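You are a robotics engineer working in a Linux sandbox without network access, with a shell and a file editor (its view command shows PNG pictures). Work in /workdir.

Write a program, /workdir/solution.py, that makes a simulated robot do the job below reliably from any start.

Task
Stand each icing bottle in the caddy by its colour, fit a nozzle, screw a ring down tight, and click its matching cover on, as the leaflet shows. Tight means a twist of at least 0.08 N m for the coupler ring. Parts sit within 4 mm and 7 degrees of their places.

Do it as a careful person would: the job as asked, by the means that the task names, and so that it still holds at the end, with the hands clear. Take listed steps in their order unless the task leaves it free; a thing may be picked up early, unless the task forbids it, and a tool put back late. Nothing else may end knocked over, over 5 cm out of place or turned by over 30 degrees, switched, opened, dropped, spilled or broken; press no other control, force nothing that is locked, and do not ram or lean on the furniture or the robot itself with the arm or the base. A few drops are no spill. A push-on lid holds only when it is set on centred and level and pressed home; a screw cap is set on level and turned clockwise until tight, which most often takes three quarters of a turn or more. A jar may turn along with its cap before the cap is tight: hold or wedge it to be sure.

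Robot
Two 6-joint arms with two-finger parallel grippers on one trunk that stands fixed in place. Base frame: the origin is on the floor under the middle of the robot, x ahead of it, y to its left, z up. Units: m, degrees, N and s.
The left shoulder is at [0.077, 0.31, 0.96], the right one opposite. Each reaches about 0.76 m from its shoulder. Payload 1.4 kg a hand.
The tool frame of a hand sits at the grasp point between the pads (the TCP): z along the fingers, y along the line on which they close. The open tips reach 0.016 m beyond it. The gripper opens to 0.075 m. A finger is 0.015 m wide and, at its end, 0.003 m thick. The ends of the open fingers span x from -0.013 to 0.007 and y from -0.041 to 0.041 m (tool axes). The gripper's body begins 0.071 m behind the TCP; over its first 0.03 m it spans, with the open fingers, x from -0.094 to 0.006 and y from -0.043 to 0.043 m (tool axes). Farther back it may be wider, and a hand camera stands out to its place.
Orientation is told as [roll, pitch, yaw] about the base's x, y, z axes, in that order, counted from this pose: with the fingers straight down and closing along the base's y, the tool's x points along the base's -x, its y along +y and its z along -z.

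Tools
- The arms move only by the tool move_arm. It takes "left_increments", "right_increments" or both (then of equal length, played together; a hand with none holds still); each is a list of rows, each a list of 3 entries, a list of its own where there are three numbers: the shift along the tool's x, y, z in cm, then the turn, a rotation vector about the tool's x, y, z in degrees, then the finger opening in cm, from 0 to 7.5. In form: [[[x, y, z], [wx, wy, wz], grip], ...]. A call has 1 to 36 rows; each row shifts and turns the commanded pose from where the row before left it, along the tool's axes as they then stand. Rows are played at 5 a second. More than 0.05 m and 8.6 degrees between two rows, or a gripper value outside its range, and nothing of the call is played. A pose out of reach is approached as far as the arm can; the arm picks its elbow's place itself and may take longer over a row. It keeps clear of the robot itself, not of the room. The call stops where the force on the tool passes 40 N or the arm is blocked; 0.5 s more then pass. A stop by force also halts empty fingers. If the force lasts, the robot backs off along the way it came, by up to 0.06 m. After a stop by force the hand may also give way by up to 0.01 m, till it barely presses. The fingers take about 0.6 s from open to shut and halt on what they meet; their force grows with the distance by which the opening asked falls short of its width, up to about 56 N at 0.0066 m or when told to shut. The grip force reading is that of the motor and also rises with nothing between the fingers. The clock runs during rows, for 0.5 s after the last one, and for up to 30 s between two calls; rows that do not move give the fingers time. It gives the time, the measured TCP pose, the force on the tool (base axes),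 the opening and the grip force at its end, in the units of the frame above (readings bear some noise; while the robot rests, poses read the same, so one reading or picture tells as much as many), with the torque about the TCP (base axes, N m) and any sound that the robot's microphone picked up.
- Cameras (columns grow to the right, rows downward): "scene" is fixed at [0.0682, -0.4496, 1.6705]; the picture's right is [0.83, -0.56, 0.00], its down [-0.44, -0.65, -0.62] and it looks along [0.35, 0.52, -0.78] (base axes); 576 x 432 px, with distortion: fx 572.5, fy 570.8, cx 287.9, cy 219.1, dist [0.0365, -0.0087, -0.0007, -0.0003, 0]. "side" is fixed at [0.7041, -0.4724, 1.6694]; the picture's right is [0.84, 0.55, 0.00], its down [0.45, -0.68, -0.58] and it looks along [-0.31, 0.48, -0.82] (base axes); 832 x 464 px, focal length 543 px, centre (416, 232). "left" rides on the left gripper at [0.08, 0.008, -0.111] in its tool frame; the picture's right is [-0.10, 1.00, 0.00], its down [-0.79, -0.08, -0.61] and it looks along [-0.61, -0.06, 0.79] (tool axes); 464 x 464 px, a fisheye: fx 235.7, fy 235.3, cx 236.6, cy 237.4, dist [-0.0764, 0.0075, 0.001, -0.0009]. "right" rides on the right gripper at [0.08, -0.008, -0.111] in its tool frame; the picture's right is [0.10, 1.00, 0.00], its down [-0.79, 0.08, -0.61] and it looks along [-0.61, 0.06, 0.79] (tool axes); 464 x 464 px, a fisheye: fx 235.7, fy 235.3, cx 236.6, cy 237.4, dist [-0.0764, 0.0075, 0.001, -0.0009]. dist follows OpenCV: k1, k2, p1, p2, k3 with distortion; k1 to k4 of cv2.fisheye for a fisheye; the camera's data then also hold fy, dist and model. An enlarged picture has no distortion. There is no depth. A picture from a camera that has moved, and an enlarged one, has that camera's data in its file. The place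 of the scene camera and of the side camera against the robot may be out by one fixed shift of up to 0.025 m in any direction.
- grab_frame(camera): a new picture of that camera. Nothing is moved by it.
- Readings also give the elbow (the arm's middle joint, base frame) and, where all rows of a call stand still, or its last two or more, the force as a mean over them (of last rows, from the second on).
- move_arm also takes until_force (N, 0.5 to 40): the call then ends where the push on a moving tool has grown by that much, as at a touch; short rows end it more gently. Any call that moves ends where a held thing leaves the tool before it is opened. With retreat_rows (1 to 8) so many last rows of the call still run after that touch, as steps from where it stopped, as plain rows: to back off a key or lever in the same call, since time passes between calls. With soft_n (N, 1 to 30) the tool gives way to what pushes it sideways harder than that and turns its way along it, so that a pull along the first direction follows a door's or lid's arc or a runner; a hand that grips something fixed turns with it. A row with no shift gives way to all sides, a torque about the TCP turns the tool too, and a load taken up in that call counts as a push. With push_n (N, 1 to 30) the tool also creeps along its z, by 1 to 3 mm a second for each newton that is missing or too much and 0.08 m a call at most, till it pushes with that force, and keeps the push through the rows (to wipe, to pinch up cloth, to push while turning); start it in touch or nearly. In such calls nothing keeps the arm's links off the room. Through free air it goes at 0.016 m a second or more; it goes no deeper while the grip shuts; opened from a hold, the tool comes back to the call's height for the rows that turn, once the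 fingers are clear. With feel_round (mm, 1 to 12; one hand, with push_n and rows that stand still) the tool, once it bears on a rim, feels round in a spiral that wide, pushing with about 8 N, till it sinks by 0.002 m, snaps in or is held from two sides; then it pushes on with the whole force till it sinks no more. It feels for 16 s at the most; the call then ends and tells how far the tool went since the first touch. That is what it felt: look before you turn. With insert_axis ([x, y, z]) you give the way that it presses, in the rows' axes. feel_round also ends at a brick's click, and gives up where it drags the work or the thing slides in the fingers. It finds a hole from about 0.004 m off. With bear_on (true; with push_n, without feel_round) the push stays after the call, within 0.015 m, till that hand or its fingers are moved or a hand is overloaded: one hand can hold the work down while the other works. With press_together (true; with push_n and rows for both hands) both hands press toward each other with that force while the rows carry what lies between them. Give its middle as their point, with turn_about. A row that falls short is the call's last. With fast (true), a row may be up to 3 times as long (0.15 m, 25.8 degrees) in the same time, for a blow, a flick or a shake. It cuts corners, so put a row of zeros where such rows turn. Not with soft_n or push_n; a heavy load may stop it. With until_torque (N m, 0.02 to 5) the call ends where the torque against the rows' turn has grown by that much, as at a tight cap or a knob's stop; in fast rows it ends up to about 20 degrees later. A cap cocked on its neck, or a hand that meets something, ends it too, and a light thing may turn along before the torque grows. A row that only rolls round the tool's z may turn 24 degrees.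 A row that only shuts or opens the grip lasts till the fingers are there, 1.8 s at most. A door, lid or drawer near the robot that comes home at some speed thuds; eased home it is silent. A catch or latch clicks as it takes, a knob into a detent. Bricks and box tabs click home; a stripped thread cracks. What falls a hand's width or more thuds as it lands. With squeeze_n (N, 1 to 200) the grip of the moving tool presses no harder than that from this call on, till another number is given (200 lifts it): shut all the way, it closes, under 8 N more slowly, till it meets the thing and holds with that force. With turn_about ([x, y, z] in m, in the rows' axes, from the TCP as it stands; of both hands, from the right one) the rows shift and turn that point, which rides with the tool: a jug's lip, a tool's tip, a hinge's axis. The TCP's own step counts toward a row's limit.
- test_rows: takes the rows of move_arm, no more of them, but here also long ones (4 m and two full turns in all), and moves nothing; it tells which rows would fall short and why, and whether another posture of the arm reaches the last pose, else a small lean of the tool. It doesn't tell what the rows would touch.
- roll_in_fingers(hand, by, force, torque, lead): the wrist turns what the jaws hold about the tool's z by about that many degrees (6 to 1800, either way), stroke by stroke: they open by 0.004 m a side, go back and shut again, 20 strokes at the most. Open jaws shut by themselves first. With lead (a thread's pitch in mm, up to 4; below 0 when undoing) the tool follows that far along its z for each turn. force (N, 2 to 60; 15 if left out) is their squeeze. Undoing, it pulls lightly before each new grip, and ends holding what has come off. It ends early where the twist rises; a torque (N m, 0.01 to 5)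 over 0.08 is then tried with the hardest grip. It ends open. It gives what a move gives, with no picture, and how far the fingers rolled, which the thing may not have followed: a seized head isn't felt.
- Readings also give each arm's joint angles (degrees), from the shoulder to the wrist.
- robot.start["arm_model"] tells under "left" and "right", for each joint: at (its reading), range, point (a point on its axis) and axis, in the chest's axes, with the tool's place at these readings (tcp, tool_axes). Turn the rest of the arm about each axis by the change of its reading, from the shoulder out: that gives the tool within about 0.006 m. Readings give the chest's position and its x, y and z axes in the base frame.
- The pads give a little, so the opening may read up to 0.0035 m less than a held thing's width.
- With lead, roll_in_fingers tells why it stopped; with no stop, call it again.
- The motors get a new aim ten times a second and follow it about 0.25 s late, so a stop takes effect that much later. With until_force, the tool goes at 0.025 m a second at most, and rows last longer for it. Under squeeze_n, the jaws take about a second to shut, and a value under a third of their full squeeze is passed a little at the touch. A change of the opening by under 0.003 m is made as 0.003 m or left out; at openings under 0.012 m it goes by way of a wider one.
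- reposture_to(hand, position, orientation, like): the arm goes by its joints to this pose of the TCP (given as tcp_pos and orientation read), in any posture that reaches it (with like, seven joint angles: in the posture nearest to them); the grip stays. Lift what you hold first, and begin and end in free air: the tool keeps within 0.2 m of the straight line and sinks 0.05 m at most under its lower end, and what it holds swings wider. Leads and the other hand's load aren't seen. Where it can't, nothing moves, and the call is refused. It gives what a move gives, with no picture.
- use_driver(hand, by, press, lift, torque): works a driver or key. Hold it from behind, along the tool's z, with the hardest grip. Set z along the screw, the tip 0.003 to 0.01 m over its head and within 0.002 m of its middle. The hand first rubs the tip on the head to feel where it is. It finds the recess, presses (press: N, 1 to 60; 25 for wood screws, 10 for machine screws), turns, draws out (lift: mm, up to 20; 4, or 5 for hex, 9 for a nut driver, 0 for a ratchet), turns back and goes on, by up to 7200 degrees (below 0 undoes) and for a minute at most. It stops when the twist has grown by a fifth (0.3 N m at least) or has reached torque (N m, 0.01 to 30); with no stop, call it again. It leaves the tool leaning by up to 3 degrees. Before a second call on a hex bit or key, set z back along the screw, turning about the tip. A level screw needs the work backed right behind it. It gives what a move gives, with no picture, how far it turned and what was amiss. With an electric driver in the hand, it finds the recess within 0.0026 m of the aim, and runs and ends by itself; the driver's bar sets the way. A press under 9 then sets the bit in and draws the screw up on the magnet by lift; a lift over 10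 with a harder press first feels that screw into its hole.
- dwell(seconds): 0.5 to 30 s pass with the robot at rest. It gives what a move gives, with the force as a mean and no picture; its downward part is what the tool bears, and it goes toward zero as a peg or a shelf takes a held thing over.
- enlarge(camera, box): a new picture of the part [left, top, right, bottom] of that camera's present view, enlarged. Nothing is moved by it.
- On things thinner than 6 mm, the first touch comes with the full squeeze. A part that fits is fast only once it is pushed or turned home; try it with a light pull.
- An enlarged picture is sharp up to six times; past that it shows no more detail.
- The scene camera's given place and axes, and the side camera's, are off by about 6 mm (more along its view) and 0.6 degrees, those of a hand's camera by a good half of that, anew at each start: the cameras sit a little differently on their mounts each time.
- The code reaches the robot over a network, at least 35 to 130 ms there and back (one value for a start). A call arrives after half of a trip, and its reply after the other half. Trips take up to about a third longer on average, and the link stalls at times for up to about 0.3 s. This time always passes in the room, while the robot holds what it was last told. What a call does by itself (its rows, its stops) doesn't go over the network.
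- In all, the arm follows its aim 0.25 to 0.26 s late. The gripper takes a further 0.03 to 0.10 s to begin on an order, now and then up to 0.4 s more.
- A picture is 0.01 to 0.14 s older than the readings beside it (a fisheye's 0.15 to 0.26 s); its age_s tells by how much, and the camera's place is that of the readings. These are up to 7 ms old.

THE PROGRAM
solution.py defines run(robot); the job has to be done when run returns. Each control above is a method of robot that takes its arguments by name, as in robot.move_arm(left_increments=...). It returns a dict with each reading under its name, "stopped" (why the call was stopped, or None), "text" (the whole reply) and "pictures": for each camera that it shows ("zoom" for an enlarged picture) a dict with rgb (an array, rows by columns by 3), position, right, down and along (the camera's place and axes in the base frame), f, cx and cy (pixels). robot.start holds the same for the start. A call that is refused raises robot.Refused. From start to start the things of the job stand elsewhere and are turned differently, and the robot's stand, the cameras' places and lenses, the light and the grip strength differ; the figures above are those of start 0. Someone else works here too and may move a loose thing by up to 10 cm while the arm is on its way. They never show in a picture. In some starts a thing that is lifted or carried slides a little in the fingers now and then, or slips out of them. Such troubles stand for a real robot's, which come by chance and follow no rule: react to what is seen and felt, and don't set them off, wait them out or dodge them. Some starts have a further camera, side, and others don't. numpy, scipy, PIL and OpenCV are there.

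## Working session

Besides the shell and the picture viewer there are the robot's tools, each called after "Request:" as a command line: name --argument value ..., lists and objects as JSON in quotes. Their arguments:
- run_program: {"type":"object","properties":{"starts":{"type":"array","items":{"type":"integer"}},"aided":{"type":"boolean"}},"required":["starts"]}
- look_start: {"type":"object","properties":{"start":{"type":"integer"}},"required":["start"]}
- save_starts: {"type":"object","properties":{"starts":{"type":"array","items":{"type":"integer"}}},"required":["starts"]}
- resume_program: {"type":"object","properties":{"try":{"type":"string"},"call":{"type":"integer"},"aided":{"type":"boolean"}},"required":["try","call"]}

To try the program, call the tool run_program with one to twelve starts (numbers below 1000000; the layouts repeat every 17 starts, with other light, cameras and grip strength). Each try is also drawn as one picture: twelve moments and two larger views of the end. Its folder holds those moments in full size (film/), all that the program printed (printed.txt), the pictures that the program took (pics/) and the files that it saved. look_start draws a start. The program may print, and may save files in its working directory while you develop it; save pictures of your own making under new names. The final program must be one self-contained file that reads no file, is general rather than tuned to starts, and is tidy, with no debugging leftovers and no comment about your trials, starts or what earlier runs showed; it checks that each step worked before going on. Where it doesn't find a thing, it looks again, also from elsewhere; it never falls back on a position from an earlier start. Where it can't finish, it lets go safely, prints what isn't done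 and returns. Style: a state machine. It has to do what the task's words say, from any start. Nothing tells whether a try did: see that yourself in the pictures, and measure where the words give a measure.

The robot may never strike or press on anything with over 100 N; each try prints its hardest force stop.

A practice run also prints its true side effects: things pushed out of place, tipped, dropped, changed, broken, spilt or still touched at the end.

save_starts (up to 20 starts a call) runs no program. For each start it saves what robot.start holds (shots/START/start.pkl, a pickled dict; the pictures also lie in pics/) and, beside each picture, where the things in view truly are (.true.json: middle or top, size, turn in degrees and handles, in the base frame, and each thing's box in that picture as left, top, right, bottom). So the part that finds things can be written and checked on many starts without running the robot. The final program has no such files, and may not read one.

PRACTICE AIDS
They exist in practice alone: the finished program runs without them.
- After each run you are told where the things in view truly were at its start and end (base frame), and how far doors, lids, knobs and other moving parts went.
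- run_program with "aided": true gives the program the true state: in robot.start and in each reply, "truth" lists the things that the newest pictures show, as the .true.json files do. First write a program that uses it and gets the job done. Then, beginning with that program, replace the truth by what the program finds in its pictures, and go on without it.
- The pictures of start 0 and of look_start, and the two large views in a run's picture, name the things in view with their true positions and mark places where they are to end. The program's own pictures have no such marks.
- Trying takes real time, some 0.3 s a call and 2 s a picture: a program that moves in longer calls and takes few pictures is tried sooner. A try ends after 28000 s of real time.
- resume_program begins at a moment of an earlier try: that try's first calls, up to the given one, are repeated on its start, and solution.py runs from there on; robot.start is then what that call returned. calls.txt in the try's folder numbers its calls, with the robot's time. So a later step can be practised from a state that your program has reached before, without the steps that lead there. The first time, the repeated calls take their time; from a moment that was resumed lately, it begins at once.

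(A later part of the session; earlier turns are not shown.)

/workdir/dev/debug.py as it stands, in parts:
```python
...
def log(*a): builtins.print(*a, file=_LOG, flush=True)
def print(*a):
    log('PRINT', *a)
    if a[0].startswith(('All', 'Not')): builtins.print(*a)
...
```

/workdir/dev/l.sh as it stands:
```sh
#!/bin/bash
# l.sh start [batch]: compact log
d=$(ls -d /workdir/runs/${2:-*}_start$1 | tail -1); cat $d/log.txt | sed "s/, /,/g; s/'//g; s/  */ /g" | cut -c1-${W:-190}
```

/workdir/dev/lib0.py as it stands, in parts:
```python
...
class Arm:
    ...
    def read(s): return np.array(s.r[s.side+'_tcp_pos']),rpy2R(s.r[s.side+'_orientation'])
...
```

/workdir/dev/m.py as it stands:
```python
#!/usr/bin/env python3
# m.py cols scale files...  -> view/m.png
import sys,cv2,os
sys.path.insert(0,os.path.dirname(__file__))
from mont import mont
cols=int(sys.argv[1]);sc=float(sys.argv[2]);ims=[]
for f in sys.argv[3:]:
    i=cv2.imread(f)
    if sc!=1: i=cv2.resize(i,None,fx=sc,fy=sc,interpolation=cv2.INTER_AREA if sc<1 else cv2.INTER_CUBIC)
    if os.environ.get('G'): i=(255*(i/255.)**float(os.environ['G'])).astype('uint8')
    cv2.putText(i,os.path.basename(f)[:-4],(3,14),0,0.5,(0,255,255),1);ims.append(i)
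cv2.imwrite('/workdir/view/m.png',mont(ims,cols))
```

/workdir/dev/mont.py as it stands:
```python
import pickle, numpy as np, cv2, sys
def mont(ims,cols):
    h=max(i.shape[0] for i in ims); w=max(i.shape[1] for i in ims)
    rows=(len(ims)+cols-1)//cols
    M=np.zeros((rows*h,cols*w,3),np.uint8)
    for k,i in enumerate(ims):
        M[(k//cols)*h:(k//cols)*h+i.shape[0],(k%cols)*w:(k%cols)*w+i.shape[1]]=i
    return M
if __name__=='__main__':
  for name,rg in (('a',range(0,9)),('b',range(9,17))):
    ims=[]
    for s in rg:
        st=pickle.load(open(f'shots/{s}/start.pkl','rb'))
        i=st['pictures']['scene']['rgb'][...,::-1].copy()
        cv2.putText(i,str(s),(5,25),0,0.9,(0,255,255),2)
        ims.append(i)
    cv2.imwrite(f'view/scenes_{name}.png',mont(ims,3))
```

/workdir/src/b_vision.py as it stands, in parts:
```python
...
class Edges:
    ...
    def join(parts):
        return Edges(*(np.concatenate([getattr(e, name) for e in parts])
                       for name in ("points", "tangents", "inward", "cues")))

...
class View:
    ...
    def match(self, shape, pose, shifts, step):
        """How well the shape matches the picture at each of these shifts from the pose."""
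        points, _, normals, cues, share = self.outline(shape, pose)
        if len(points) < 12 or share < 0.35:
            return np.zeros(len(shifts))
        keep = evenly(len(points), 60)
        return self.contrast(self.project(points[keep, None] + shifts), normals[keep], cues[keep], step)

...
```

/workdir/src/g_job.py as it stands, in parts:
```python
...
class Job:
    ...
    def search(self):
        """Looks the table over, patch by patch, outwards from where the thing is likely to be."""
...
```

View /workdir/runs/020_start13/film.png

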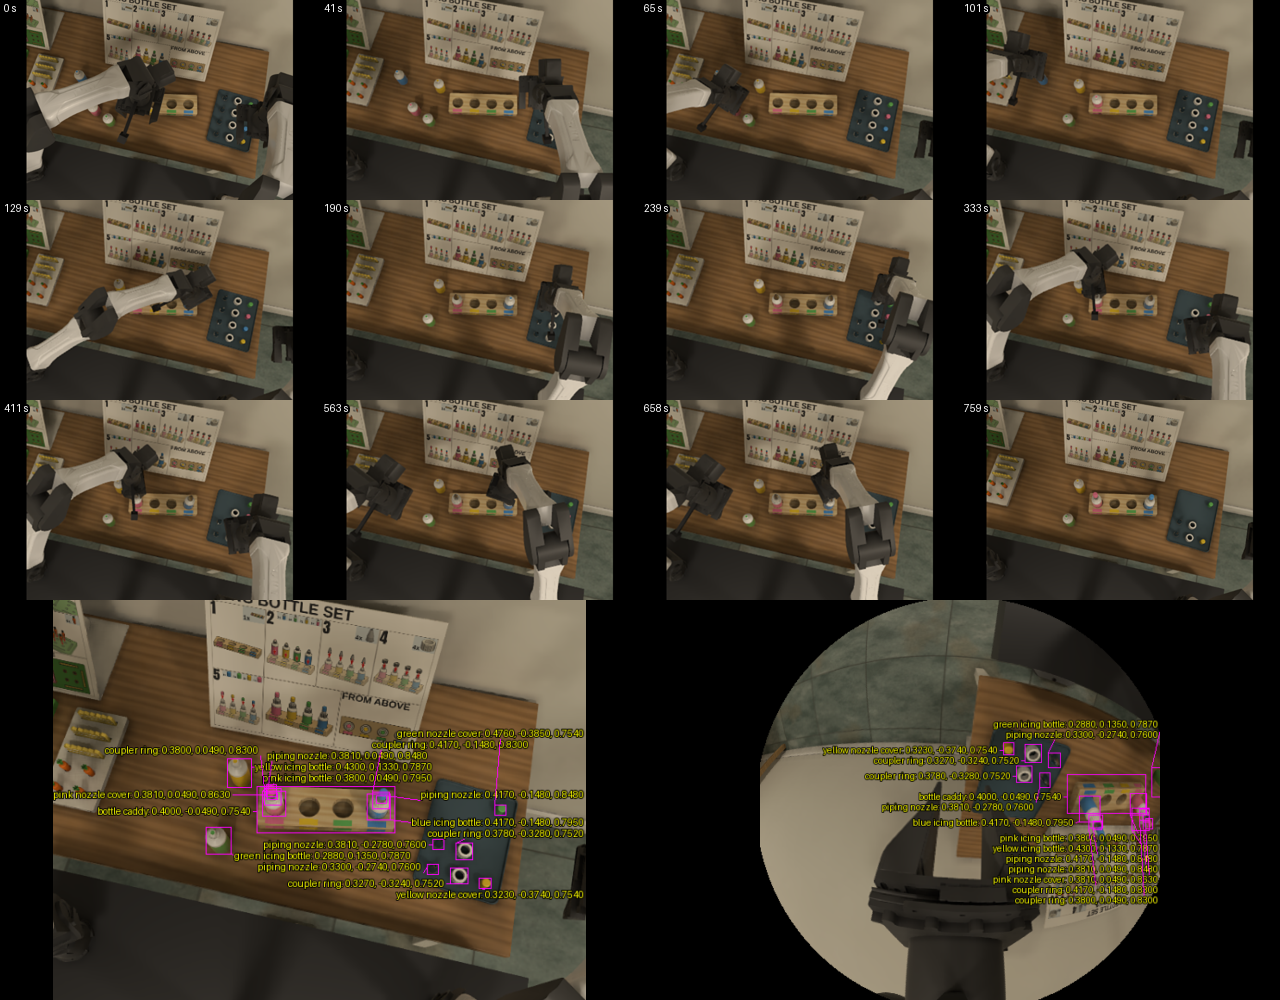

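```bash
cd /workdir && W=150 dev/l.sh 13 020 | awk '/^== screw/{c++} c==1' | grep -v "^ see" | sed 's/stopped in row/row/; s/(left hand): //; s/(right hand): //; s/lag//' | cut -d' ' -f1,4- | sed -n '12,24p;60,100p' | cut -c1-140
```

```text
#245 n1 [376.9,44.9,835.1] F [6.5,-4.7,-1.7] T [-0.06,0.04,-0.07] o 43.9 0.1  [-0.5,0.2,-1.9]
#246 n2 {squeeze_n: 28} [377.3,45.8,835.9] F [-1.7,1.1,-0.6] T [-0.01,-0.03,0.01] o 28.1 24.3  [0.1,1.0,-0.1]
#247 n4 [376.7,46.5,832.8] F [2.0,-2.3,16.1] T [0.15,-0.06,-0.05] o 28.1 24.2  [4.7,-4.3,9.4]
#248 n18 [376.6,46.0,831.2] F [2.8,-3.6,15.2] T [0.04,0.01,0.04] o 28.1 23.8  [4.1,-2.6,8.6]
#249 n2 [377.5,45.5,834.2] F [3.3,-2.7,0.9] T [-0.08,0.07,0.02] o 28.1 25.1  [-1.0,1.1,-0.8]
#250 n2 [377.4,45.1,834.6] F [2.8,-3.2,-0.7] T [-0.03,0.04,0.07] o 40.3 0.2  [-1.1,0.7,-0.3]
#251 n17 [376.3,45.5,836.1] F [5.9,-3.9,-1.9] T [-0.04,0.12,-0.09] o 40.3 0.1  [-1.1,0.8,-0.1]
#254 n1 [376.7,45.8,836.2] F [-0.4,1.3,-2.3] T [-0.05,0.06,-0.03] o 40.3 0.1  [-0.8,0.6,-0.1]
#255 n1 [376.7,45.7,836.2] F [2.8,-3.4,-0.7] T [-0.01,0.07,0.02] o 40.3 0.0  [-0.9,0.5,-0.1]
#256 n1 [377.2,45.8,836.3] F [-1.3,1.2,-1.4] T [-0.03,0.03,0.0] o 40.3 0.0  [-0.4,0.6,-0.0]
#257 n2 {squeeze_n: 28} [378.4,46.3,836.2] F [-1.7,0.6,-0.3] T [0.01,-0.08,0.04] o 28.1 24.9  [1.0,0.8,-0.1]
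#258 n4 [378.6,46.7,833.3] F [-3.5,1.7,14.3] T [0.1,-0.03,0.02] o 28.1 24.6  [5.6,-4.5,9.7]
#259 n18 [378.5,46.2,831.8] F [1.0,-1.3,14.4] T [-0.02,-0.1,0.04] o 28.1 24.6  [6.2,-2.1,9.0]
#299 n18 [378.9,45.8,828.2] F [2.1,-3.2,15.2] T [0.02,-0.06,0.08] o 28.4 24.9  [5.2,-3.5,9.2]
#300 n2 [379.7,45.1,832.2] F [-3.9,1.7,0.2] T [-0.03,-0.04,0.03] o 28.4 24.6  [0.3,-0.2,0.8]
#301 n2 [379.7,44.7,832.3] F [-1.3,0.5,-1.4] T [-0.04,0.01,0.02] o 40.3 0.0  [0.3,-0.6,0.9]
#302 n17 [379.1,46.2,831.6] F [3.9,-3.0,-0.8] T [-0.03,0.05,-0.06] o 40.3 0.0  [-0.1,-0.2,0.6]
#305 n1 [379.0,46.4,831.4] F [4.1,-3.4,-0.3] T [-0.03,0.03,-0.03] o 40.3 0.1  [-0.9,-0.0,0.4]
#306 n2 {squeeze_n: 200} [379.3,46.5,831.3] F [-3.5,2.1,0.1] T [-0.03,-0.01,-0.01] o 28.1 50.9  [-0.1,0.1,0.1]
#307 n5 [375.3,49.0,822.7] F [-1.0,1.4,27.2] T [0.16,-0.33,-0.06] o 28.1 50.6  [6.5,-7.4,15.4]
#308 n18 {until_torque: 0.12} [377.9,47.0,829.0] F [-2.8,3.3,9.2] T [0.09,-0.01,-0.08] o 28.1 51.1 row 11 the torque 
#309 n1 [378.1,47.0,829.1] F [-3.2,3.0,10.2] T [0.07,-0.05,-0.05] o 28.1 50.9  [0.1,0.0,0.1]
#310 n2 [378.7,46.6,831.0] F [-1.8,0.6,0.8] T [0.02,0.01,0.0] o 39.9 0.1  [0.7,-0.3,2.0]
#311 n9 [376.1,48.3,824.3] F [-1.0,1.1,-0.8] T [-0.05,-0.04,-0.06] o 39.9 0.0  [-3.7,1.7,-6.7]
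#312 n1 [377.9,47.4,827.6] F [-0.2,0.2,-2.0] T [-0.05,-0.04,-0.03] o 39.9 0.0  [-1.8,0.9,-3.4]
#313 n1 [379.6,47.8,830.0] F [4.8,-3.5,-1.0] T [0.05,-0.03,-0.01] o 39.9 0.1  [-0.2,1.2,-1.0]
#314 n1 [379.4,47.5,829.9] F [0.4,0.2,-1.3] T [0.01,0.0,-0.04] o 39.9 0.0  [-0.4,0.9,-1.1]
#315 n2 {squeeze_n: 200} [380.1,46.6,830.6] F [-3.2,2.7,0.2] T [-0.03,-0.02,-0.03] o 28.1 50.4  [0.5,-0.4,0.1]
#316 n5 [376.5,48.3,821.9] F [2.2,-1.1,27.1] T [0.08,-0.25,0.03] o 28.1 51.5  [6.8,-8.1,15.2]
#317 n18 {until_torque: 0.12} [378.8,45.2,827.5] F [3.5,-0.6,13.2] T [0.14,-0.04,-0.11] o 28.1 51.1 row 3 the torque 
#318 n1 [378.9,45.2,827.5] F [3.4,-1.8,12.9] T [0.16,-0.1,-0.07] o 28.1 51.0  [0.1,0.0,0.0]
#319 n2 [379.5,45.1,829.4] F [-0.3,0.3,-0.3] T [0.0,0.0,0.01] o 39.9 0.1  [0.6,-0.1,2.0]
#320 n1 [376.9,48.4,824.7] F [0.6,0.3,0.5] T [-0.08,0.04,-0.05] o 39.9 0.1  [-2.9,1.7,-6.3]
#323 n1 [378.1,48.5,825.8] F [4.2,-4.0,-1.1] T [0.02,0.0,-0.04] o 39.9 0.1  [-1.2,2.8,-4.6]
#324 n1 [378.0,46.5,827.8] F [4.9,-2.4,0.1] T [0.01,0.04,-0.04] o 39.9 0.0  [-1.3,0.8,-2.4]
#325 n1 [379.1,46.8,828.5] F [-0.2,1.1,-2.2] T [0.03,-0.03,0.01] o 39.9 0.1  [-0.2,1.1,-1.7]
#326 n2 {squeeze_n: 200} [379.2,46.3,828.7] F [-2.5,1.7,-0.1] T [0.03,-0.05,-0.01] o 28.1 51.3  [0.0,0.1,-0.7]
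#327 n6 [375.6,48.0,820.2] F [0.2,-0.2,26.1] T [0.16,-0.19,-0.04] o 27.7 51.3  [6.9,-8.4,15.4]
#328 n7 {until_torque: 0.26} [373.1,47.5,820.3] F [-0.9,0.3,28.2] T [0.09,-0.08,0.28] o 27.7 51.3  [4.2,-7.5,15.1]
#329 n4 [376.6,44.8,828.4] F [0.3,-0.2,-0.6] T [-0.04,0.05,0.06] o 27.7 51.1  [-2.5,-1.3,-0.2]
#330 n2 [377.5,45.0,828.7] F [3.7,-2.6,-1.6] T [-0.03,0.04,-0.02] o 39.6 0.1  [-1.6,-1.1,0.1]
#331 n3 [379.3,46.4,829.8] F [5.3,-4.3,-2.3] T [0.04,-0.04,0.08] o 39.6 0.0  [0.1,0.7,-0.4]
#332 n3 [377.3,47.3,852.7] F [3.1,-3.9,-1.8] T [-0.02,-0.03,0.03] o 43.6 0.0  [0.3,-0.4,-0.8]
== (ring,pink) ring 
== (ring,blue) ring (right,tilt,16.0,yaw,-5.8,2.39) 
#335 n20 [252.4,460.6,960.9] F [0.8,-0.5,-1.1] T [0.11,0.0,0.02] o 43.6 0.0  [2.6,0.8,0.3]
#336 n7 [414.7,-335.2,912.0] F [-4.9,0.5,-1.3] T [0.03,-0.03,0.04] o 43.6 0.2  [-1.1,1.4,-0.1]
#338 n8 [415.6,-335.5,776.6] F [1.7,0.0,1.7] T [0.0,0.08,0.05] o 43.6 0.1  [-0.5,0.9,1.8]
#340 n2 [417.0,-336.0,769.5] F [-5.3,0.7,1.2] T [0.02,0.03,0.05] o 43.6 0.0  [-0.2,0.7,-0.5]
#341 n2 [418.2,-336.8,764.0] F [-4.7,0.9,1.8] T [0.06,0.06,-0.01] o 43.6 0.0  [-0.8,-0.1,0.5]
#342 n2 [421.2,-337.2,756.9] F [-4.7,0.6,1.8] T [0.02,0.04,0.0] o 43.6 0.0  [0.1,-0.2,-0.1]
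#344 n1 [421.5,-336.9,754.5] F [-3.6,0.8,2.4] T [0.04,0.04,0.01] o 43.6 0.2  [-0.0,0.2,-0.1]
#345 n1 [422.3,-337.1,752.1] F [-1.9,0.2,1.7] T [0.04,0.05,0.03] o 43.6 0.0  [-0.1,-0.1,-0.1]
#346 n2 {squeeze_n: 15} [422.8,-337.9,752.0] F [0.0,0.4,2.7] T [-0.01,0.12,-0.01] o 28.4 14.0  [0.5,-0.7,-0.1]
```

```bash
cd /workdir && for s in 13 6 1 0; do echo "#### $s"; W=400 dev/l.sh $s 020 | grep -E "until_torque|^== screw|snap" | sed 's/{until_torque: //; s/stopped in row/row/; s/(left hand): //; s/(right hand): //' | awk '/^==/{print;next}{print}' | sed -E 's/ t[0-9.]+ / /; s/\[[-0-9.,]+\] F/F/; s/; the commanded.*//; s/the torque against.*/STOP/; s/lag.*//' | cut -c1-110; done
```

```text
#### 13
== screw real336 (ring,pink) ring 
#308 l n18 0.12} F [-2.8,3.3,9.2] T [0.09,-0.01,-0.08] o 28.1 51.1 row 11 the torque grew by the amount asked
#317 l n18 0.12} F [3.5,-0.6,13.2] T [0.14,-0.04,-0.11] o 28.1 51.1 row 3 the torque grew by the amount asked
#328 l n7 0.26} F [-0.9,0.3,28.2] T [0.09,-0.08,0.28] o 27.7 51.3 
== screw real650 (ring,blue) ring 
#452 r n18 0.12} F [3.2,0.8,12.7] T [-0.15,0.11,-0.06] o 27.4 51.2 row 12 the torque grew by the amount asked
#461 r n18 0.12} F [3.0,2.9,12.7] T [-0.07,0.02,-0.08] o 28.1 50.4 row 3 the torque grew by the amount asked
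#472 r n7 0.26} F [-0.8,0.4,27.0] T [-0.26,0.18,0.23] o 27.7 51.1 
#511 r n5 F [-1.5,-0.1,15.5] T [-0.25,0.01,-0.02] o 15.8 24.4 [heard: snap] 
#548 r n3 F [0.4,0.5,20.2] T [-0.14,0.15,0.04] o 15.8 24.8 [heard: snap] 
#### 6
== screw real420 (ring,blue) ring 
#374 r n15 0.12} F [-3.2,-0.1,7.3] T [-0.03,-0.12,0.11] o 27.8 54.4 row 9 the torque grew by the amount asked
== screw real673 (ring,blue) ring 
#406 r n14 0.12} F [-10.2,-3.0,8.8] T [-0.09,-0.05,-0.1] o 27.4 54.1 row 3 the torque grew by the amount asked
#417 r n14 0.12} F [-7.2,-1.8,8.3] T [0.04,-0.11,-0.13] o 27.4 54.0 row 3 the torque grew by the amount asked
#426 r n7 0.26} F [-9.9,-3.1,8.8] T [0.09,-0.07,-0.07] o 27.4 54.1 row 3 the torque grew by the amount asked
== screw real875 (ring,pink) ring 
#624 l n13 0.12} F [-6.7,4.3,6.2] T [-0.09,-0.11,-0.08] o 27.4 54.2 row 3 the torque grew by the amount asked
#635 l n13 0.12} F [-8.3,3.3,7.4] T [-0.07,-0.14,-0.07] o 27.4 54.5 row 2 the torque grew by the amount asked
#644 l n7 0.26} F [-6.9,3.8,6.3] T [0.06,-0.18,-0.14] o 24.1 53.6 row 3 the torque grew by the amount asked
#690 r n4 F [-7.1,-1.9,14.7] T [0.09,-0.04,0.05] o 16.3 26.1 [heard: snap] 
#### 1
== screw real939 (ring,pink) ring 
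#627 l n18 0.12} F [-2.1,0.5,7.3] T [0.04,-0.07,0.01] o 27.4 56.1 row 12 the torque grew by the amount asked
#636 l n18 0.12} F [2.4,0.2,13.7] T [0.08,-0.09,-0.1] o 27.8 55.9 row 3 the torque grew by the amount asked
#647 l n7 0.26} F [-0.2,-0.4,27.5] T [0.26,0.07,0.22] o 28.1 56.2 [hardest press of base,trunk or arm so far: 
== screw real1283 (ring,blue) ring 
#779 l n18 0.12} F [0.4,0.1,9.7] T [0.1,0.09,-0.05] o 27.4 55.8 row 11 the torque grew by the amount asked
#788 l n18 0.12} F [-0.3,0.1,10.0] T [0.17,-0.01,-0.08] o 27.4 55.8 row 3 the torque grew by the amount asked
#799 l n7 0.26} F [2.7,-2.9,30.2] T [0.35,-0.01,0.28] o 27.8 56.2 [hardest press of base,trunk or arm so far: 
#847 l n3 F [-2.4,1.1,26.9] T [0.03,-0.09,-0.02] o 16.3 22.1 [heard: snap,hardest press of base,trunk or arm s
#888 l n6 F [-1.6,0.8,14.7] T [0.13,0.08,0.01] o 15.9 21.3 [heard: snap,hardest press of base,trunk or arm so 
#### 0
== screw real1419 (ring,blue) ring 
== screw real1431 (ring,blue) ring 
#913 l n18 0.12} F [-5.6,0.1,9.2] T [0.06,-0.07,-0.06] o 27.3 56.0 row 13 the torque grew by the amount asked
#921 l n18 0.12} F [-0.1,0.5,12.2] T [0.16,-0.13,-0.06] o 27.9 56.6 row 3 the torque grew by the amount asked
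#931 l n7 0.26} F [0.0,0.9,28.0] T [0.02,-0.17,0.25] o 27.9 56.2 
== screw real1796 (ring,pink) ring 
#1055 l n18 0.12} F [5.0,-4.0,13.1] T [0.09,0.05,-0.1] o 27.9 56.1 row 12 the torque grew by the amount asked
#1064 l n18 0.12} F [4.7,-1.9,13.2] T [0.15,-0.09,-0.08] o 27.6 56.0 row 2 the torque grew by the amount asked
#1075 l n7 0.26} F [-2.6,2.1,28.1] T [-0.03,-0.31,0.19] o 27.6 55.9 
```

```bash
cd /workdir && cat > dev/w.sh <<'E'
#!/bin/bash
# w.sh start batch from to [grep -v pattern]: log lines between call numbers
W=${W:-150} /workdir/dev/l.sh $1 $2 | awk -v a=$3 -v b=$4 '{if(match($0,/#[0-9]+/)) n=substr($0,RSTART+1,RLENGTH-1)+0; if(n>=a&&n<=b) print}' | sed -E 's/ t[0-9.]+ / /; s/ T \[[^]]*\]//; s/ n[0-9]+ d / d/' | grep -vE "${5:-zzzz}"
E
chmod +x dev/w.sh; dev/w.sh 0 020 168 215 "caddy|leaflet|cover|ring"
```

```text
#168 r n2 [570.3,-143.3,764.9] F [-14.0,-4.6,1.6] o 32.5 0.1 lag [1.5,0.3,0.2]
#169 r n2 [570.5,-142.9,756.7] F [-12.0,-4.5,0.6] o 32.5 0.1 lag [-0.2,0.1,-0.7]
 seer#170 nozzle q0.88/0.88 sh1.00 d[-0.3,-0.5,0.6] 2.3 own [572.0,-142.6,744.3] lean 0.3 ERR[0,-3,0] 
#171 r n1 [570.9,-142.9,755.0] F [-9.3,-2.2,1.3] o 32.5 0.1 lag [-0.4,-0.1,0.0]
#172 r n1 [570.9,-142.9,752.1] F [-11.7,-3.5,0.7] o 32.5 0.1 lag [-1.0,-0.3,-0.5]
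#173 r n1 [573.0,-142.6,753.3] F [-1.6,-1.0,0.1] o 32.5 0.0 lag [1.0,-0.1,0.7]
#174 r n2 {squeeze_n: 8} [572.9,-142.5,751.7] F [0.5,1.2,-0.7] o 18.9 6.8 lag [0.3,0.2,-1.3]
#175 r n4 [572.5,-142.4,769.4] F [1.1,-0.6,-2.5] o 18.9 6.7 lag [-0.4,0.1,-4.3]
 seer#176 nozzle* q0.82/0.82 sh0.87 d[-1.1,-0.4,2.7] 1.4 own [2.3,0.0,17.9] lean 1.2 ERR[0,-3,2] 
== carry real265 (nozzle,pink) nozzle 
#177 r n15 [464.6,9.3,911.1] F [-0.4,0.9,-0.8] o 18.9 6.6 lag [-0.5,-0.4,-0.8]
 seer#178 nozzle* q0.46/0.61 sh0.74 d[-0.0,-0.0,-0.0] 0.6 own [3.3,-0.1,18.9] lean 0.3 ERR[1,-3,1] 
 seer#178 pink bottle q0.74/0.79 sh0.69 d[0.7,0.7,0.2] 1.2 own [-98.9,0.9,8.2] lean 0.6 ERR[1,-3,0] 
 seer#178 yellow bottle q0.66/0.66 sh1.00 d[-1.0,-0.8,0.5] 0.4 own [507.1,333.1,739.9] lean 0.1 ERR[2,-1,0] 
 seer#178 green bottle q0.72/0.70 sh1.00 d[-0.1,0.6,0.8] 0.1 own [419.0,398.2,740.9] lean 0.1 ERR[2,-1,1] 
 seer#178 blue bottle q0.87/0.87 sh0.26 d[0.1,0.1,0.0] 0.1 own [99.6,0.7,8.4] lean 0.5 ERR[2,-2,0] 
#179 l n5 [248.2,369.3,940.6] F [0.5,1.8,1.5] o 31.9 0.1 lag [-1.8,0.5,0.6]
== lower real274 (nozzle,pink) nozzle (right,tilt,15.2,yaw,37.4,2.0) 
#180 r n5 [465.4,10.5,867.0] F [-1.0,0.8,2.1] o 18.9 6.7 lag [-0.4,-0.3,3.0]
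 seer#181 nozzle* q0.57/0.55 sh0.81 d[-2.3,-1.9,2.1] 1.3 own [4.7,-0.1,16.7] lean 1.0 ERR[-1,-4,2] 
 seer#181 pink bottle q0.87/0.90 sh0.67 d[-0.5,0.1,0.7] 0.4 own [-98.7,1.0,8.3] lean 0.6 ERR[1,-3,0] 
 seer#181 yellow bottle q0.89 sh0.21 d[0.0,1.2,-0.0] 0.4 own [507.1,333.1,739.8] lean 0.2 ERR[2,-1,0] 
 seer#181 blue bottle q0.79/0.82 sh0.24 d[-0.6,-0.2,0.4] 0.4 own [99.8,0.9,8.4] lean 0.5 ERR[1,-2,0] 
 seel#182 pink bottle q0.85/0.84 sh0.64 d[1.0,-1.2,-0.2] 0.5 own [-98.6,1.1,8.4] lean 0.6 ERR[1,-3,0] 
 seel#182 nozzle q0.56/0.59 sh1.00 d[0.6,-2.8,-2.3] 0.5 own [418.8,-140.5,745.0] lean 0.3 ERR[0,-3,1] 
 seel#182 nozzle* q0.36 sh0.16 d[1.3,0.3,-0.7] 0.3 own [4.7,-0.1,16.7] lean 1.0 HIDDEN
 seel#182 nozzle q0.58/0.60 sh1.00 d[1.9,-3.5,-1.8] 0.4 own [469.9,-141.2,744.6] lean 0.3 ERR[0,-3,1] 
#183 r n1 [468.5,12.4,859.7] F [-9.5,-6.8,-2.4] o 18.9 6.8 lag [0.9,0.1,0.0]
#184 r n1 [466.9,12.7,857.9] F [-2.1,-2.6,1.0] o 18.9 6.7 lag [-0.7,0.4,1.2]
#185 r n1 [467.3,12.0,853.5] F [-8.7,-6.4,-1.3] o 18.9 6.1 lag [-0.3,-0.3,-0.2]
 seer#186 nozzle* q0.59/0.60 sh0.81 d[-0.6,-0.5,0.6] 0.5 own [4.9,-0.1,16.3] lean 0.3 ERR[-1,-4,2] 
 seer#186 pink bottle q0.96 sh0.54 d[0.7,0.1,-0.3] 0.6 own [-98.6,0.9,8.5] lean 0.7 ERR[1,-3,0] 
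 seel#187 pink bottle q0.80/0.81 sh0.50 d[0.4,-0.6,-0.3] 0.3 own [-98.7,0.9,8.5] lean 0.6 ERR[1,-3,0] 
 seel#187 nozzle q0.59/0.59 sh1.00 d[1.3,-3.1,-1.8] 0.4 own [418.8,-140.5,745.0] lean 0.3 ERR[0,-3,1] 
 seel#187 nozzle* q0.06 sh0.19 d[-0.5,0.7,0.1] 0.0 own [4.9,-0.1,16.3] lean 0.2 HIDDEN
 seel#187 nozzle q0.60/0.57 sh1.00 d[2.3,-3.9,-2.1] 0.3 own [469.9,-141.2,744.6] lean 0.3 ERR[0,-3,1] 
#188 r n1 [468.5,12.9,850.6] F [-8.4,-4.4,-1.0] o 18.9 6.5 lag [0.6,0.3,0.2]
#189 r n1 [468.3,12.6,847.7] F [-3.8,-1.9,1.9] o 18.9 7.2 lag [0.3,0.0,0.7]
#190 r n1 [468.0,12.9,844.6] F [5.1,3.0,4.7] o 18.9 6.5 lag [0.0,0.3,0.8]
#191 r n1 [468.4,12.9,841.7] F [5.8,5.1,6.2] o 19.2 7.7 lag [0.3,0.3,1.0]
#192 r n1 [468.6,12.8,839.6] F [3.1,2.5,5.1] o 19.2 7.2 lag [0.6,0.2,2.2]
== release real297 (nozzle,pink) nozzle 
#193 r n2 [467.4,11.5,834.5] F [3.7,3.5,0.4] o 32.2 0.1 lag [-0.5,-1.0,-2.8]
#194 r n6 [458.6,4.5,872.8] F [3.1,3.0,-1.9] o 32.2 0.1 lag [0.6,-0.3,-4.5]
== inspect real300 (nozzle,pink) nozzle 
 seer#195 pink bottle q0.97 sh0.56 d[-0.8,-0.1,0.9] 0.3 own [-98.6,1.3,8.5] lean 0.6 ERR[0,-3,0] 
 seer#195 nozzle q0.21/0.21 sh1.00 d[-1.3,-1.2,0.2] 2.2 own [0.0,0.0,84.0] lean 0.6 MISSING
 seel#196 pink bottle q0.79/0.78 sh0.52 d[0.2,-0.2,0.1] 0.5 own [-98.6,1.3,8.6] lean 0.6 ERR[0,-3,1] 
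 seel#196 nozzle q0.63/0.62 sh1.00 d[1.5,-3.7,-1.8] 0.4 own [418.8,-140.5,745.0] lean 0.3 ERR[0,-2,1] 
 seel#196 nozzle q0.56/0.58 sh1.00 d[2.3,-3.8,-2.0] 0.3 own [469.9,-141.2,744.6] lean 0.3 ERR[0,-3,1] 
PRINT inspect: the nozzle is not seen where it was set down
#197 r n1 [457.8,5.1,871.8] F [8.3,6.0,1.2] o 32.2 0.0 lag [-0.6,-0.1,-0.5]
== choose real304 (nozzle,pink) nozzle 
== search real304 None 
#198 l n4 [250.0,459.9,960.1] F [-2.6,-2.2,-2.3] o 31.9 0.0 lag [-0.1,-0.3,0.1]
#199 r n8 [391.4,-46.5,920.1] F [4.5,3.2,1.0] o 75.0 0.0 lag [-1.7,-1.6,-2.3]
 seer#200 pink bottle q0.71/0.76 sh0.69 d[-0.5,-0.5,0.6] 0.1 own [-98.6,1.3,8.6] lean 0.6 ERR[0,-3,1] 
 seer#200 blue bottle q0.75/0.75 sh0.38 d[-0.1,-0.1,0.1] 0.0 own [99.6,0.9,8.5] lean 0.5 ERR[2,-2,0] 
 seer#201 pink bottle q0.91 sh0.66 d[-0.4,-0.2,0.6] 0.4 own [-98.6,1.3,8.6] lean 0.6 ERR[0,-3,1] 
 seer#201 nozzle q0.64/0.66 sh1.00 d[-0.1,-0.1,0.5] 0.9 own [418.9,-140.5,744.9] lean 0.4 ERR[0,-3,1] 
 seer#201 nozzle q0.58/0.63 sh0.70 d[1.0,-0.2,-1.4] 1.0 own [469.9,-141.2,744.5] lean 0.3 ERR[0,-3,1] 
#202 r n7 [320.4,-155.8,922.8] F [3.1,2.1,0.1] o 75.0 0.1 lag [1.6,0.7,0.6]
 seer#203 pink bottle q0.60/0.65 sh0.69 d[0.9,-0.6,-0.1] 0.5 own [-98.6,1.3,8.6] lean 0.6 ERR[0,-3,1] 
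 seer#204 pink bottle q0.91 sh0.49 d[0.2,0.2,0.5] 0.8 own [-98.6,1.3,8.6] lean 0.6 ERR[0,-3,1] 
 seer#204 nozzle q0.57/0.61 sh1.00 d[-0.2,-0.2,0.9] 0.3 own [418.9,-140.5,745.0] lean 0.3 ERR[0,-3,1] 
 seer#204 nozzle q0.54/0.51 sh1.00 d[-0.8,-0.1,0.7] 0.1 own [469.9,-141.2,744.5] lean 0.4 ERR[0,-3,1] 
#205 r n12 [249.6,-460.7,960.8] F [1.9,-2.6,-0.8] o 75.0 0.0 lag [-0.9,-0.5,0.5]
#206 l n14 [444.2,163.4,922.4] F [-0.7,-0.4,0.5] o 75.0 0.1 lag [-2.8,0.5,0.4]
 seel#207 pink bottle q0.70/0.74 sh0.70 d[-0.0,0.5,0.4] 0.1 own [-98.6,1.3,8.6] lean 0.6 ERR[0,-3,1] 
 seel#207 yellow bottle q0.96 sh1.00 d[-0.1,-0.6,0.9] 0.2 own [507.0,333.0,739.9] lean 0.2 ERR[2,-1,0] 
 seel#207 blue bottle q0.84/0.78 sh0.45 d[0.4,-0.1,-0.2] 0.1 own [99.4,0.8,8.5] lean 0.5 ERR[1,-2,-1] 
 seel#208 pink bottle q0.89 sh0.53 d[-0.1,0.4,0.4] 0.5 own [-98.5,1.2,8.6] lean 0.5 ERR[0,-3,1] 
 seel#208 blue bottle q0.86/0.86 sh0.52 d[-0.2,0.3,0.4] 0.5 own [99.5,0.8,8.5] lean 0.5 ERR[1,-2,0] 
 seel#208 nozzle q0.58/0.61 sh0.59 d[-1.7,0.0,0.5] 0.4 own [-0.3,0.6,83.8] lean 0.4 ERR[1,-2,-1] 
#209 l n7 [271.5,131.2,921.6] F [2.8,-1.4,0.4] o 75.0 0.1 lag [0.1,-1.9,-0.2]
 seel#210 pink bottle q0.67/0.67 sh0.74 d[-1.7,1.4,1.9] 0.3 own [-98.5,1.2,8.7] lean 0.5 ERR[0,-3,1] 
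 seel#210 yellow bottle q0.73/0.79 sh1.00 d[1.2,0.3,0.2] 0.2 own [507.2,332.9,739.9] lean 0.2 ERR[2,-1,0] 
 seel#210 blue bottle q0.74/0.78 sh0.42 d[0.4,-0.1,-0.1] 0.3 own [99.5,0.8,8.5] lean 0.5 ERR[1,-2,0] 
 seel#211 pink bottle q0.82/0.84 sh0.46 d[0.3,0.0,0.2] 0.6 own [-98.5,1.2,8.7] lean 0.5 ERR[0,-3,1] 
#212 l n9 [440.1,43.2,922.0] F [-4.1,2.3,-0.9] o 75.0 0.1 lag [-1.1,0.9,-0.1]
 seel#213 pink bottle q0.81/0.80 sh0.69 d[0.2,0.3,0.2] 0.3 own [-98.4,1.2,8.7] lean 0.5 ERR[0,-3,1] 
 seel#213 blue bottle q0.84/0.84 sh0.46 d[0.4,0.1,0.0] 0.4 own [99.5,0.8,8.5] lean 0.5 ERR[1,-2,0] 
 seel#214 pink bottle q0.89 sh0.66 d[0.0,0.1,0.3] 0.2 own [-98.4,1.1,8.7] lean 0.5 ERR[0,-3,1] 
 seel#214 nozzle q0.75/0.70 sh0.21 d[0.2,0.0,0.2] 0.3 own [470.0,-141.3,744.6] lean 0.4 ERR[0,-3,1] 
#215 l n9 [230.1,30.5,921.5] F [2.1,-4.0,1.6] o 75.0 0.1 lag [2.5,-0.6,-0.5]
```

```bash
cd /workdir/runs/020_start0/dbg && python3 /workdir/dev/m.py 4 0.85 0170.jpg 0176.jpg 0181.jpg 0182.jpg 0186.jpg 0187.jpg 0195.jpg 0196.jpg
```

```text
(no output)
```

View /workdir/view/m.png

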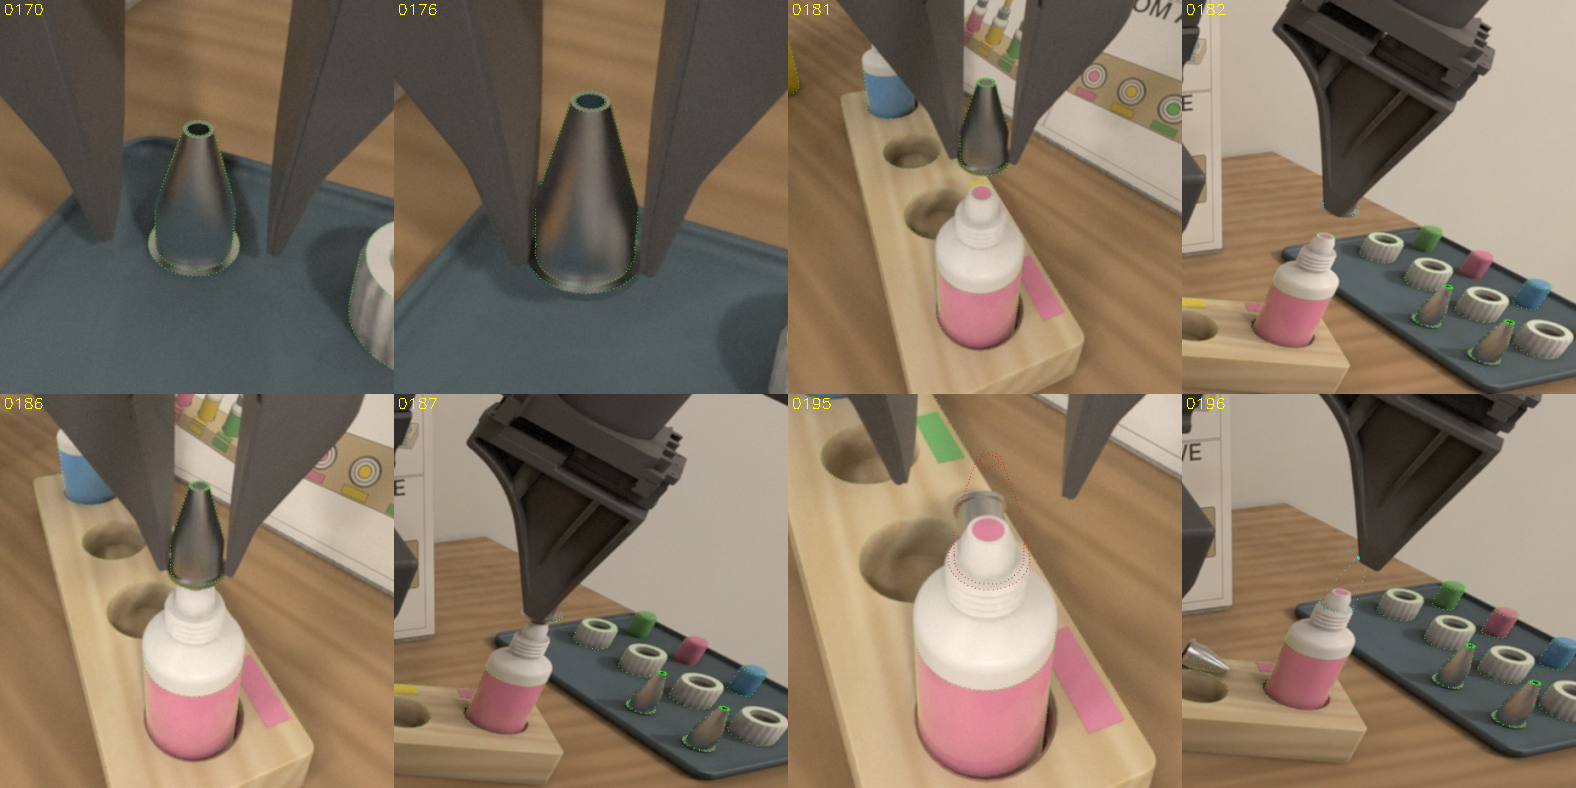

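```bash
cd /workdir && cat > dev/ins.py <<'E'
#!/usr/bin/env python3
# per lowering: tilt, opening, ERR(part)-ERR(carrier) in radial/lateral/z at last look, spotter quality, outcome
import sys,re,glob,numpy as np
for d in sorted(glob.glob(f'/workdir/runs/{sys.argv[1]}_start*')):
    L=open(d+'/log.txt').read().split('\n');print('##',d.split('/')[-1])
    for i,l in enumerate(L):
        if not l.startswith('== lower') or 'SPOT' in l: continue
        m=re.search(r"\('(\w+)', '(\w+)'\).*\('(\w+)', 'tilt', ([-\d.]+), 'yaw', ([-\d.]+)",l);shape,col,side,tilt,yaw=m.groups()
        if len(sys.argv)>2 and shape not in sys.argv[2]: continue
        pe=ce=None;q={'l':[],'r':[]};out='';op='';n=''
        for k in L[i+1:]:
            if k.startswith('PRINT'): out=k[6:]
            if k.startswith('== ') and not k.startswith(('== release','== inspect','== press')): break
            if k.startswith('== release'): op=op or 'x';done=True
            if k.startswith('#') and not op: op=re.search(r' o ([\d.]+)',k)[1];n=k.split()[0]
            e=re.search(r'ERR\[(.*?)\]',k)
            if '* q' in k:
                q[k[6]].append(re.search(r' q([\d./]+)',k)[1].split('/')[0][1:]+('h' if 'HIDDEN' in k else 'm' if 'MISS' in k else ''))
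                if e: pe=np.array(eval(e[1]));ce_at=ce
            if e and (f'{col} bottle q' in k if shape!='bottle' else 'caddy q' in k): ce=np.array(eval(e[1]))
        y=np.radians(float(yaw));r=''
        if pe is not None and ce is not None: v=pe-ce;r=f'rad {v[0]*np.cos(y)+v[1]*np.sin(y):+.0f} lat {-v[0]*np.sin(y)+v[1]*np.cos(y):+.0f} z {v[2]:+d}'
        o='lr'.replace(side[0],'')
        print(n,shape[:4],col[:2],side[0],'t'+str(round(float(tilt))),'o'+op,r,'own',''.join(q[side[0]]),'spot',''.join(q[o]),out[:60])
E
python3 dev/ins.py 020
```

```text
## 020_start0
#58 bott bl l t17 o36.9 rad +2 lat +1 z +0 own .78.83 spot .00h.88 
#99 bott pi l t17 o36.9 rad +1 lat -0 z +2 own .99.99 spot .86.95 
#143 nozz bl l t36 o17.0 rad +1 lat -1 z -1 own .66.66 spot  
#180 nozz pi r t15 o18.9 rad -1 lat -0 z +1 own .57.59 spot .36h.06h inspect: the nozzle is not seen where it was set down
#681 nozz pi r t14 o16.4 rad -1 lat +1 z +1 own .61.77 spot  lower: the nozzle is held up 10 mm over its place
#697 nozz pi r t15 o16.4 rad -2 lat -1 z +2 own .71.80 spot  lower: the nozzle is held up 8 mm over its place
#713 nozz pi r t15 o16.4 rad -3 lat -0 z +0 own .65.56 spot  lower: the nozzle is held up 9 mm over its place
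#758 nozz pi l t14 o18.9 rad +0 lat +0 z +0 own .77.81 spot .15h 
#798 ring bl l t37 o28.5 rad +1 lat +0 z +0 own .82.90.91 spot .68.71.64 
#955 ring pi r t16 o27.9 rad +1 lat +2 z +0 own .87.93.95 spot .78.07.70 
## 020_start1
#348 bott pi l t8 o37.0 rad -1 lat -0 z +1 own .78.85 spot .90.96 
#389 bott bl l t17 o37.0 rad +2 lat +1 z +1 own .83.88 spot .79.77 
#433 nozz pi l t23 o16.6 rad +1 lat +1 z +0 own .75.79 spot  
#469 nozz bl l t14 o18.5 rad -4 lat +0 z +2 own .81.81 spot  lower: the left arm stopped: stopped in row 1 (left hand): t
#485 nozz bl l t17 o16.6 rad -3 lat +1 z +2 own .83.85 spot .50h 
#526 ring pi l t31 o28.1 rad +1 lat -2 z -1 own .91.88.94 spot .85h 
#671 ring bl r t16 o28.5 rad -1 lat +1 z +0 own .85.84.93 spot .82.88.00 
#828 cove pi l t31 o15.9 rad -0 lat +1 z -1 own .66.64 spot .83 
#875 cove bl l t24 o16.3  own .76.77 spot .90.68 
## 020_start13
#49 bott pi l t17 o37.0 rad +2 lat +1 z +1 own .93.95 spot .94.93 
#90 bott bl l t25 o37.0 rad +1 lat -1 z +1 own .91.93 spot .80.82 
#129 nozz pi r t14 o16.5 rad -1 lat +1 z +0 own .79.71 spot .50.37 
#165 nozz bl r t14 o16.8 rad -1 lat +1 z +1 own .73.76 spot .72.92 
#199 ring pi r t16 o28.4 rad +0 lat +0 z +0 own .86.87.95 spot .00.74.24 
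#352 ring bl r t16 o28.4 rad +0 lat +0 z -1 own .76.80.00 spot .79.85.87 
#496 cove pi r t16 o15.8 rad +0 lat +1 z -1 own .75.72 spot .76.65 
#534 cove bl r t16 o15.8  own .85.80 spot .92.92 
## 020_start6
#51 bott pi l t38 o37.0 rad +2 lat -0 z +1 own .70.73 spot .96.97 
#124 bott bl r t32 o37.4 rad +2 lat -1 z +1 own .68.78 spot .96.96 
#170 nozz pi r t42 o18.9 rad +1 lat +0 z +1 own .65.65 spot  
#211 nozz bl r t31 o16.3 rad -1 lat +0 z +2 own .66.67 spot  
#251 ring bl r t31 o28.5 rad +1 lat -0 z +0 own .94.95.94 spot .75 
#482 ring pi l t37 o27.8 rad -1 lat -1 z -1 own .89.88.88 spot .71.59h.84 
#673 cove bl r t31 o16.3  own .65.70 spot .40 
#756 cove pi l t38 o15.9 rad -4 lat +0 z +1 own .60.55 spot  lower: the pink cover is held up 11 mm over its place
#775 cove pi l t39 o15.9 rad -8 lat +0 z +3 own .62.62 spot  lower: the pink cover is held up 14 mm over its place
```

```bash
cd /workdir && dev/w.sh 6 020 364 386 "caddy|leaflet|cover|nozzle"; echo; dev/w.sh 6 020 755 770 "caddy|leaflet|nozzle|ring"
```

```text
#364 r n6 [615.4,-143.4,824.9] F [3.8,-2.0,16.4] o 28.1 26.1 lag [12.0,6.7,20.3]
#365 r n15 [617.8,-146.3,823.6] F [-7.3,-3.0,14.0] o 28.1 25.3 lag [14.4,0.1,20.2]
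#366 r n4 [617.6,-145.8,829.5] F [5.3,1.9,-2.8] o 28.1 25.6 lag [1.6,-1.5,0.3]
#367 r n2 [617.5,-145.5,828.8] F [-3.6,-2.0,-1.2] o 40.0 0.0 lag [1.5,-1.2,-0.4]
#368 r n14 [616.6,-145.6,834.9] F [-13.5,-1.2,-0.2] o 40.0 0.1 lag [-0.1,-0.7,3.3]
#369 r n1 [617.5,-145.5,833.5] F [-11.5,-1.3,-0.8] o 40.0 0.0 lag [0.7,-0.6,2.0]
#370 r n1 [615.8,-145.4,832.1] F [5.0,1.4,0.3] o 40.0 0.0 lag [-1.0,-0.5,0.5]
#371 r n1 [617.1,-144.8,831.6] F [-12.5,-1.7,-1.6] o 40.0 0.1 lag [0.3,0.1,0.1]
#372 r n2 {squeeze_n: 200} [617.4,-144.8,831.9] F [-9.0,-1.6,0.3] o 28.1 53.9 lag [0.4,0.0,0.3]
#373 r n9 [614.0,-138.3,816.2] F [-2.2,-4.5,30.7] o 27.8 54.1 lag [20.4,15.5,33.0]
#374 r n15 {until_torque: 0.12} [643.6,-137.4,829.3] F [-3.2,-0.1,7.3] o 27.8 54.4 stopped in row 9 (right hand): the torq
#375 r n1 [643.6,-137.4,829.4] F [-3.7,-0.3,7.8] o 27.8 53.4 lag [0.0,0.0,0.1]
#376 r n2 [634.1,-139.6,818.5] F [2.5,1.2,2.0] o 39.6 0.2 lag [-9.1,-2.2,-10.6]
#377 r n9 [606.7,-148.3,821.3] F [-10.2,-1.9,1.7] o 39.6 0.4 lag [-9.9,-3.4,-10.2]
 seer#378 blue bottle q0.57/0.92 sh0.53 d[0.5,3.0,-0.9] 1.6 own [98.6,0.9,10.2] lean 3.4 ERR[9,2,2] 
 seer#378 ring q0.74/0.76 sh0.49 d[-0.1,-0.4,-0.3] 0.2 own [0.1,0.0,73.5] lean 3.9 ERR[10,2,0] 
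 seel#379 blue bottle q0.80/0.79 sh0.29 d[-0.2,-0.1,0.3] 0.5 own [98.5,1.0,9.8] lean 3.9 ERR[9,3,1] 
 seel#379 ring q0.83/0.89 sh0.20 d[2.4,-1.7,-0.9] 0.4 own [0.1,0.0,73.5] lean 4.2 ERR[10,1,0] 
 seel#379 ring q0.90 sh0.53 d[1.4,-1.7,-0.9] 0.1 own [522.3,-297.1,743.8] lean 0.2 ERR[9,2,0] 
#380 r n1 [616.0,-139.7,825.0] F [-12.2,-2.9,-0.2] o 39.6 0.6 lag [-9.2,-2.5,-7.3]
#381 r n1 [620.3,-138.2,826.1] F [12.1,1.2,-0.6] o 39.6 0.1 lag [-5.1,-0.8,-6.2]
#382 r n1 [625.0,-136.9,830.7] F [-6.6,-1.8,-1.2] o 39.6 0.0 lag [-0.5,0.5,-1.6]
#383 r n2 {squeeze_n: 200} [625.2,-137.0,830.7] F [-0.6,-0.6,1.0] o 27.4 54.3 lag [-0.1,0.2,-0.7]
PRINT screw: a pose is out of the right arms reach
#384 r n1 [625.2,-137.0,830.6] F [1.7,0.0,0.0] o 27.4 54.8 lag [0.0,0.0,-0.2]
#385 r n2 [624.7,-137.4,829.9] F [3.8,0.9,1.0] o 42.5 0.0 lag [-0.5,-0.4,-0.9]
== choose real673 (ring,blue) ring 
== screw real673 (ring,blue) ring 
#386 l n10 [249.2,459.0,959.7] F [-2.9,-2.4,-3.7] o 52.9 0.1 lag [-0.8,-1.2,-0.3]

#755 r n7 [249.3,-280.7,938.6] F [2.9,0.3,2.6] o 32.2 0.0 lag [-0.7,2.8,-1.4]
== lower real1368 (cover,pink) pink cover (left,tilt,38.2,yaw,-21.7,2.0) 
#756 l n4 [621.6,74.5,881.3] F [7.5,-3.0,0.3] o 15.9 23.0 lag [-1.0,1.2,-3.7]
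 seel#757 pink cover* q0.60/0.66 sh0.47 d[-2.3,1.1,1.0] 1.3 own [5.9,0.3,15.2] lean 0.9 ERR[3,4,2] 
 seel#757 pink bottle q0.89 sh0.49 d[-0.9,0.3,0.9] 0.1 own [-100.2,-0.5,8.8] lean 0.1 ERR[6,3,0] 
 seer#758 pink bottle q0.70/0.70 sh0.49 d[0.6,0.7,-0.5] 0.2 own [-100.3,-0.5,8.8] lean 0.1 ERR[6,3,0] 
 seer#758 yellow bottle q0.81/0.89 sh0.55 d[1.3,0.1,-1.0] 0.0 own [519.6,174.3,741.3] lean 0.3 ERR[4,1,1] 
#759 l n1 [622.9,74.1,879.2] F [7.7,-3.7,0.1] o 15.9 22.7 lag [-0.4,1.1,-2.7]
#760 l n1 [622.8,73.5,877.6] F [8.2,-3.4,-0.4] o 15.9 22.8 lag [-0.5,0.5,-1.4]
#761 l n1 [623.0,72.5,877.0] F [6.7,-1.7,1.2] o 15.9 23.6 lag [-0.3,-0.5,1.0]
 seel#762 pink cover* q0.55/0.63 sh0.48 d[-1.6,0.8,0.6] 1.2 own [6.3,0.3,14.6] lean 0.3 ERR[2,5,1] 
 seel#762 pink bottle q0.86/0.86 sh0.41 d[-0.7,-0.4,0.2] 0.3 own [-100.2,-0.6,8.8] lean 0.0 ERR[6,3,0] 
 seer#763 pink bottle q0.76/0.72 sh0.50 d[0.4,0.4,-0.2] 0.1 own [-100.3,-0.6,8.8] lean 0.0 ERR[6,3,0] 
 seer#763 yellow bottle q0.93 sh0.55 d[1.6,1.8,-1.2] 0.1 own [519.6,174.5,741.2] lean 0.3 ERR[4,1,1] 
#764 l n1 [622.6,72.6,873.7] F [6.6,-2.6,0.3] o 15.9 23.6 lag [-1.2,0.0,0.9]
#765 l n1 [624.1,70.9,874.7] F [7.7,-2.9,1.1] o 15.9 23.5 lag [0.3,-1.7,1.8]
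#766 l n1 [625.2,72.6,873.8] F [-2.9,2.1,-1.3] o 15.9 23.4 lag [1.4,-0.1,0.9]
#767 l n1 [624.6,72.8,872.3] F [6.9,-3.0,1.3] o 15.9 23.4 lag [0.8,0.1,-0.6]
#768 l n1 [624.1,72.1,872.0] F [1.6,-0.3,1.4] o 15.9 23.6 lag [0.2,-0.6,2.7]
#769 l n1 [627.8,71.1,871.2] F [0.5,0.1,5.6] o 15.9 22.9 lag [3.9,-1.5,5.2]
PRINT lower: the pink cover is held up 11 mm over its place
== recover real1387 (cover,pink) pink cover 
#770 l n1 [628.8,71.2,871.8] F [-11.0,5.1,-0.8] o 15.9 23.3 lag [1.0,0.1,0.6]
== carry real1388 (cover,pink) pink cover 
```

```bash
cd /workdir/runs && ls 020_start6/dbg | awk -F. '$1>168&&$1<180' | tr '\n' ' '; ls 020_start1/dbg | awk -F. '$1>432&&$1<490' | tr '\n' ' ';  python3 /workdir/dev/m.py 4 0.85 020_start6/dbg/{0757,0758,0171,0172}.jpg 020_start1/dbg/{0434,0435,0470,0471}.jpg
```

```text
0171.jpg 0172.jpg 0176.jpg 0177.jpg 0434.jpg 0435.jpg 0439.jpg 0440.jpg 0448.jpg 0449.jpg 0452.jpg 0454.jpg 0460.jpg 0465.jpg 0467.jpg 0470.jpg 0471.jpg 0475.jpg 0476.jpg 0483.jpg 0486.jpg 0487.jpg 
```

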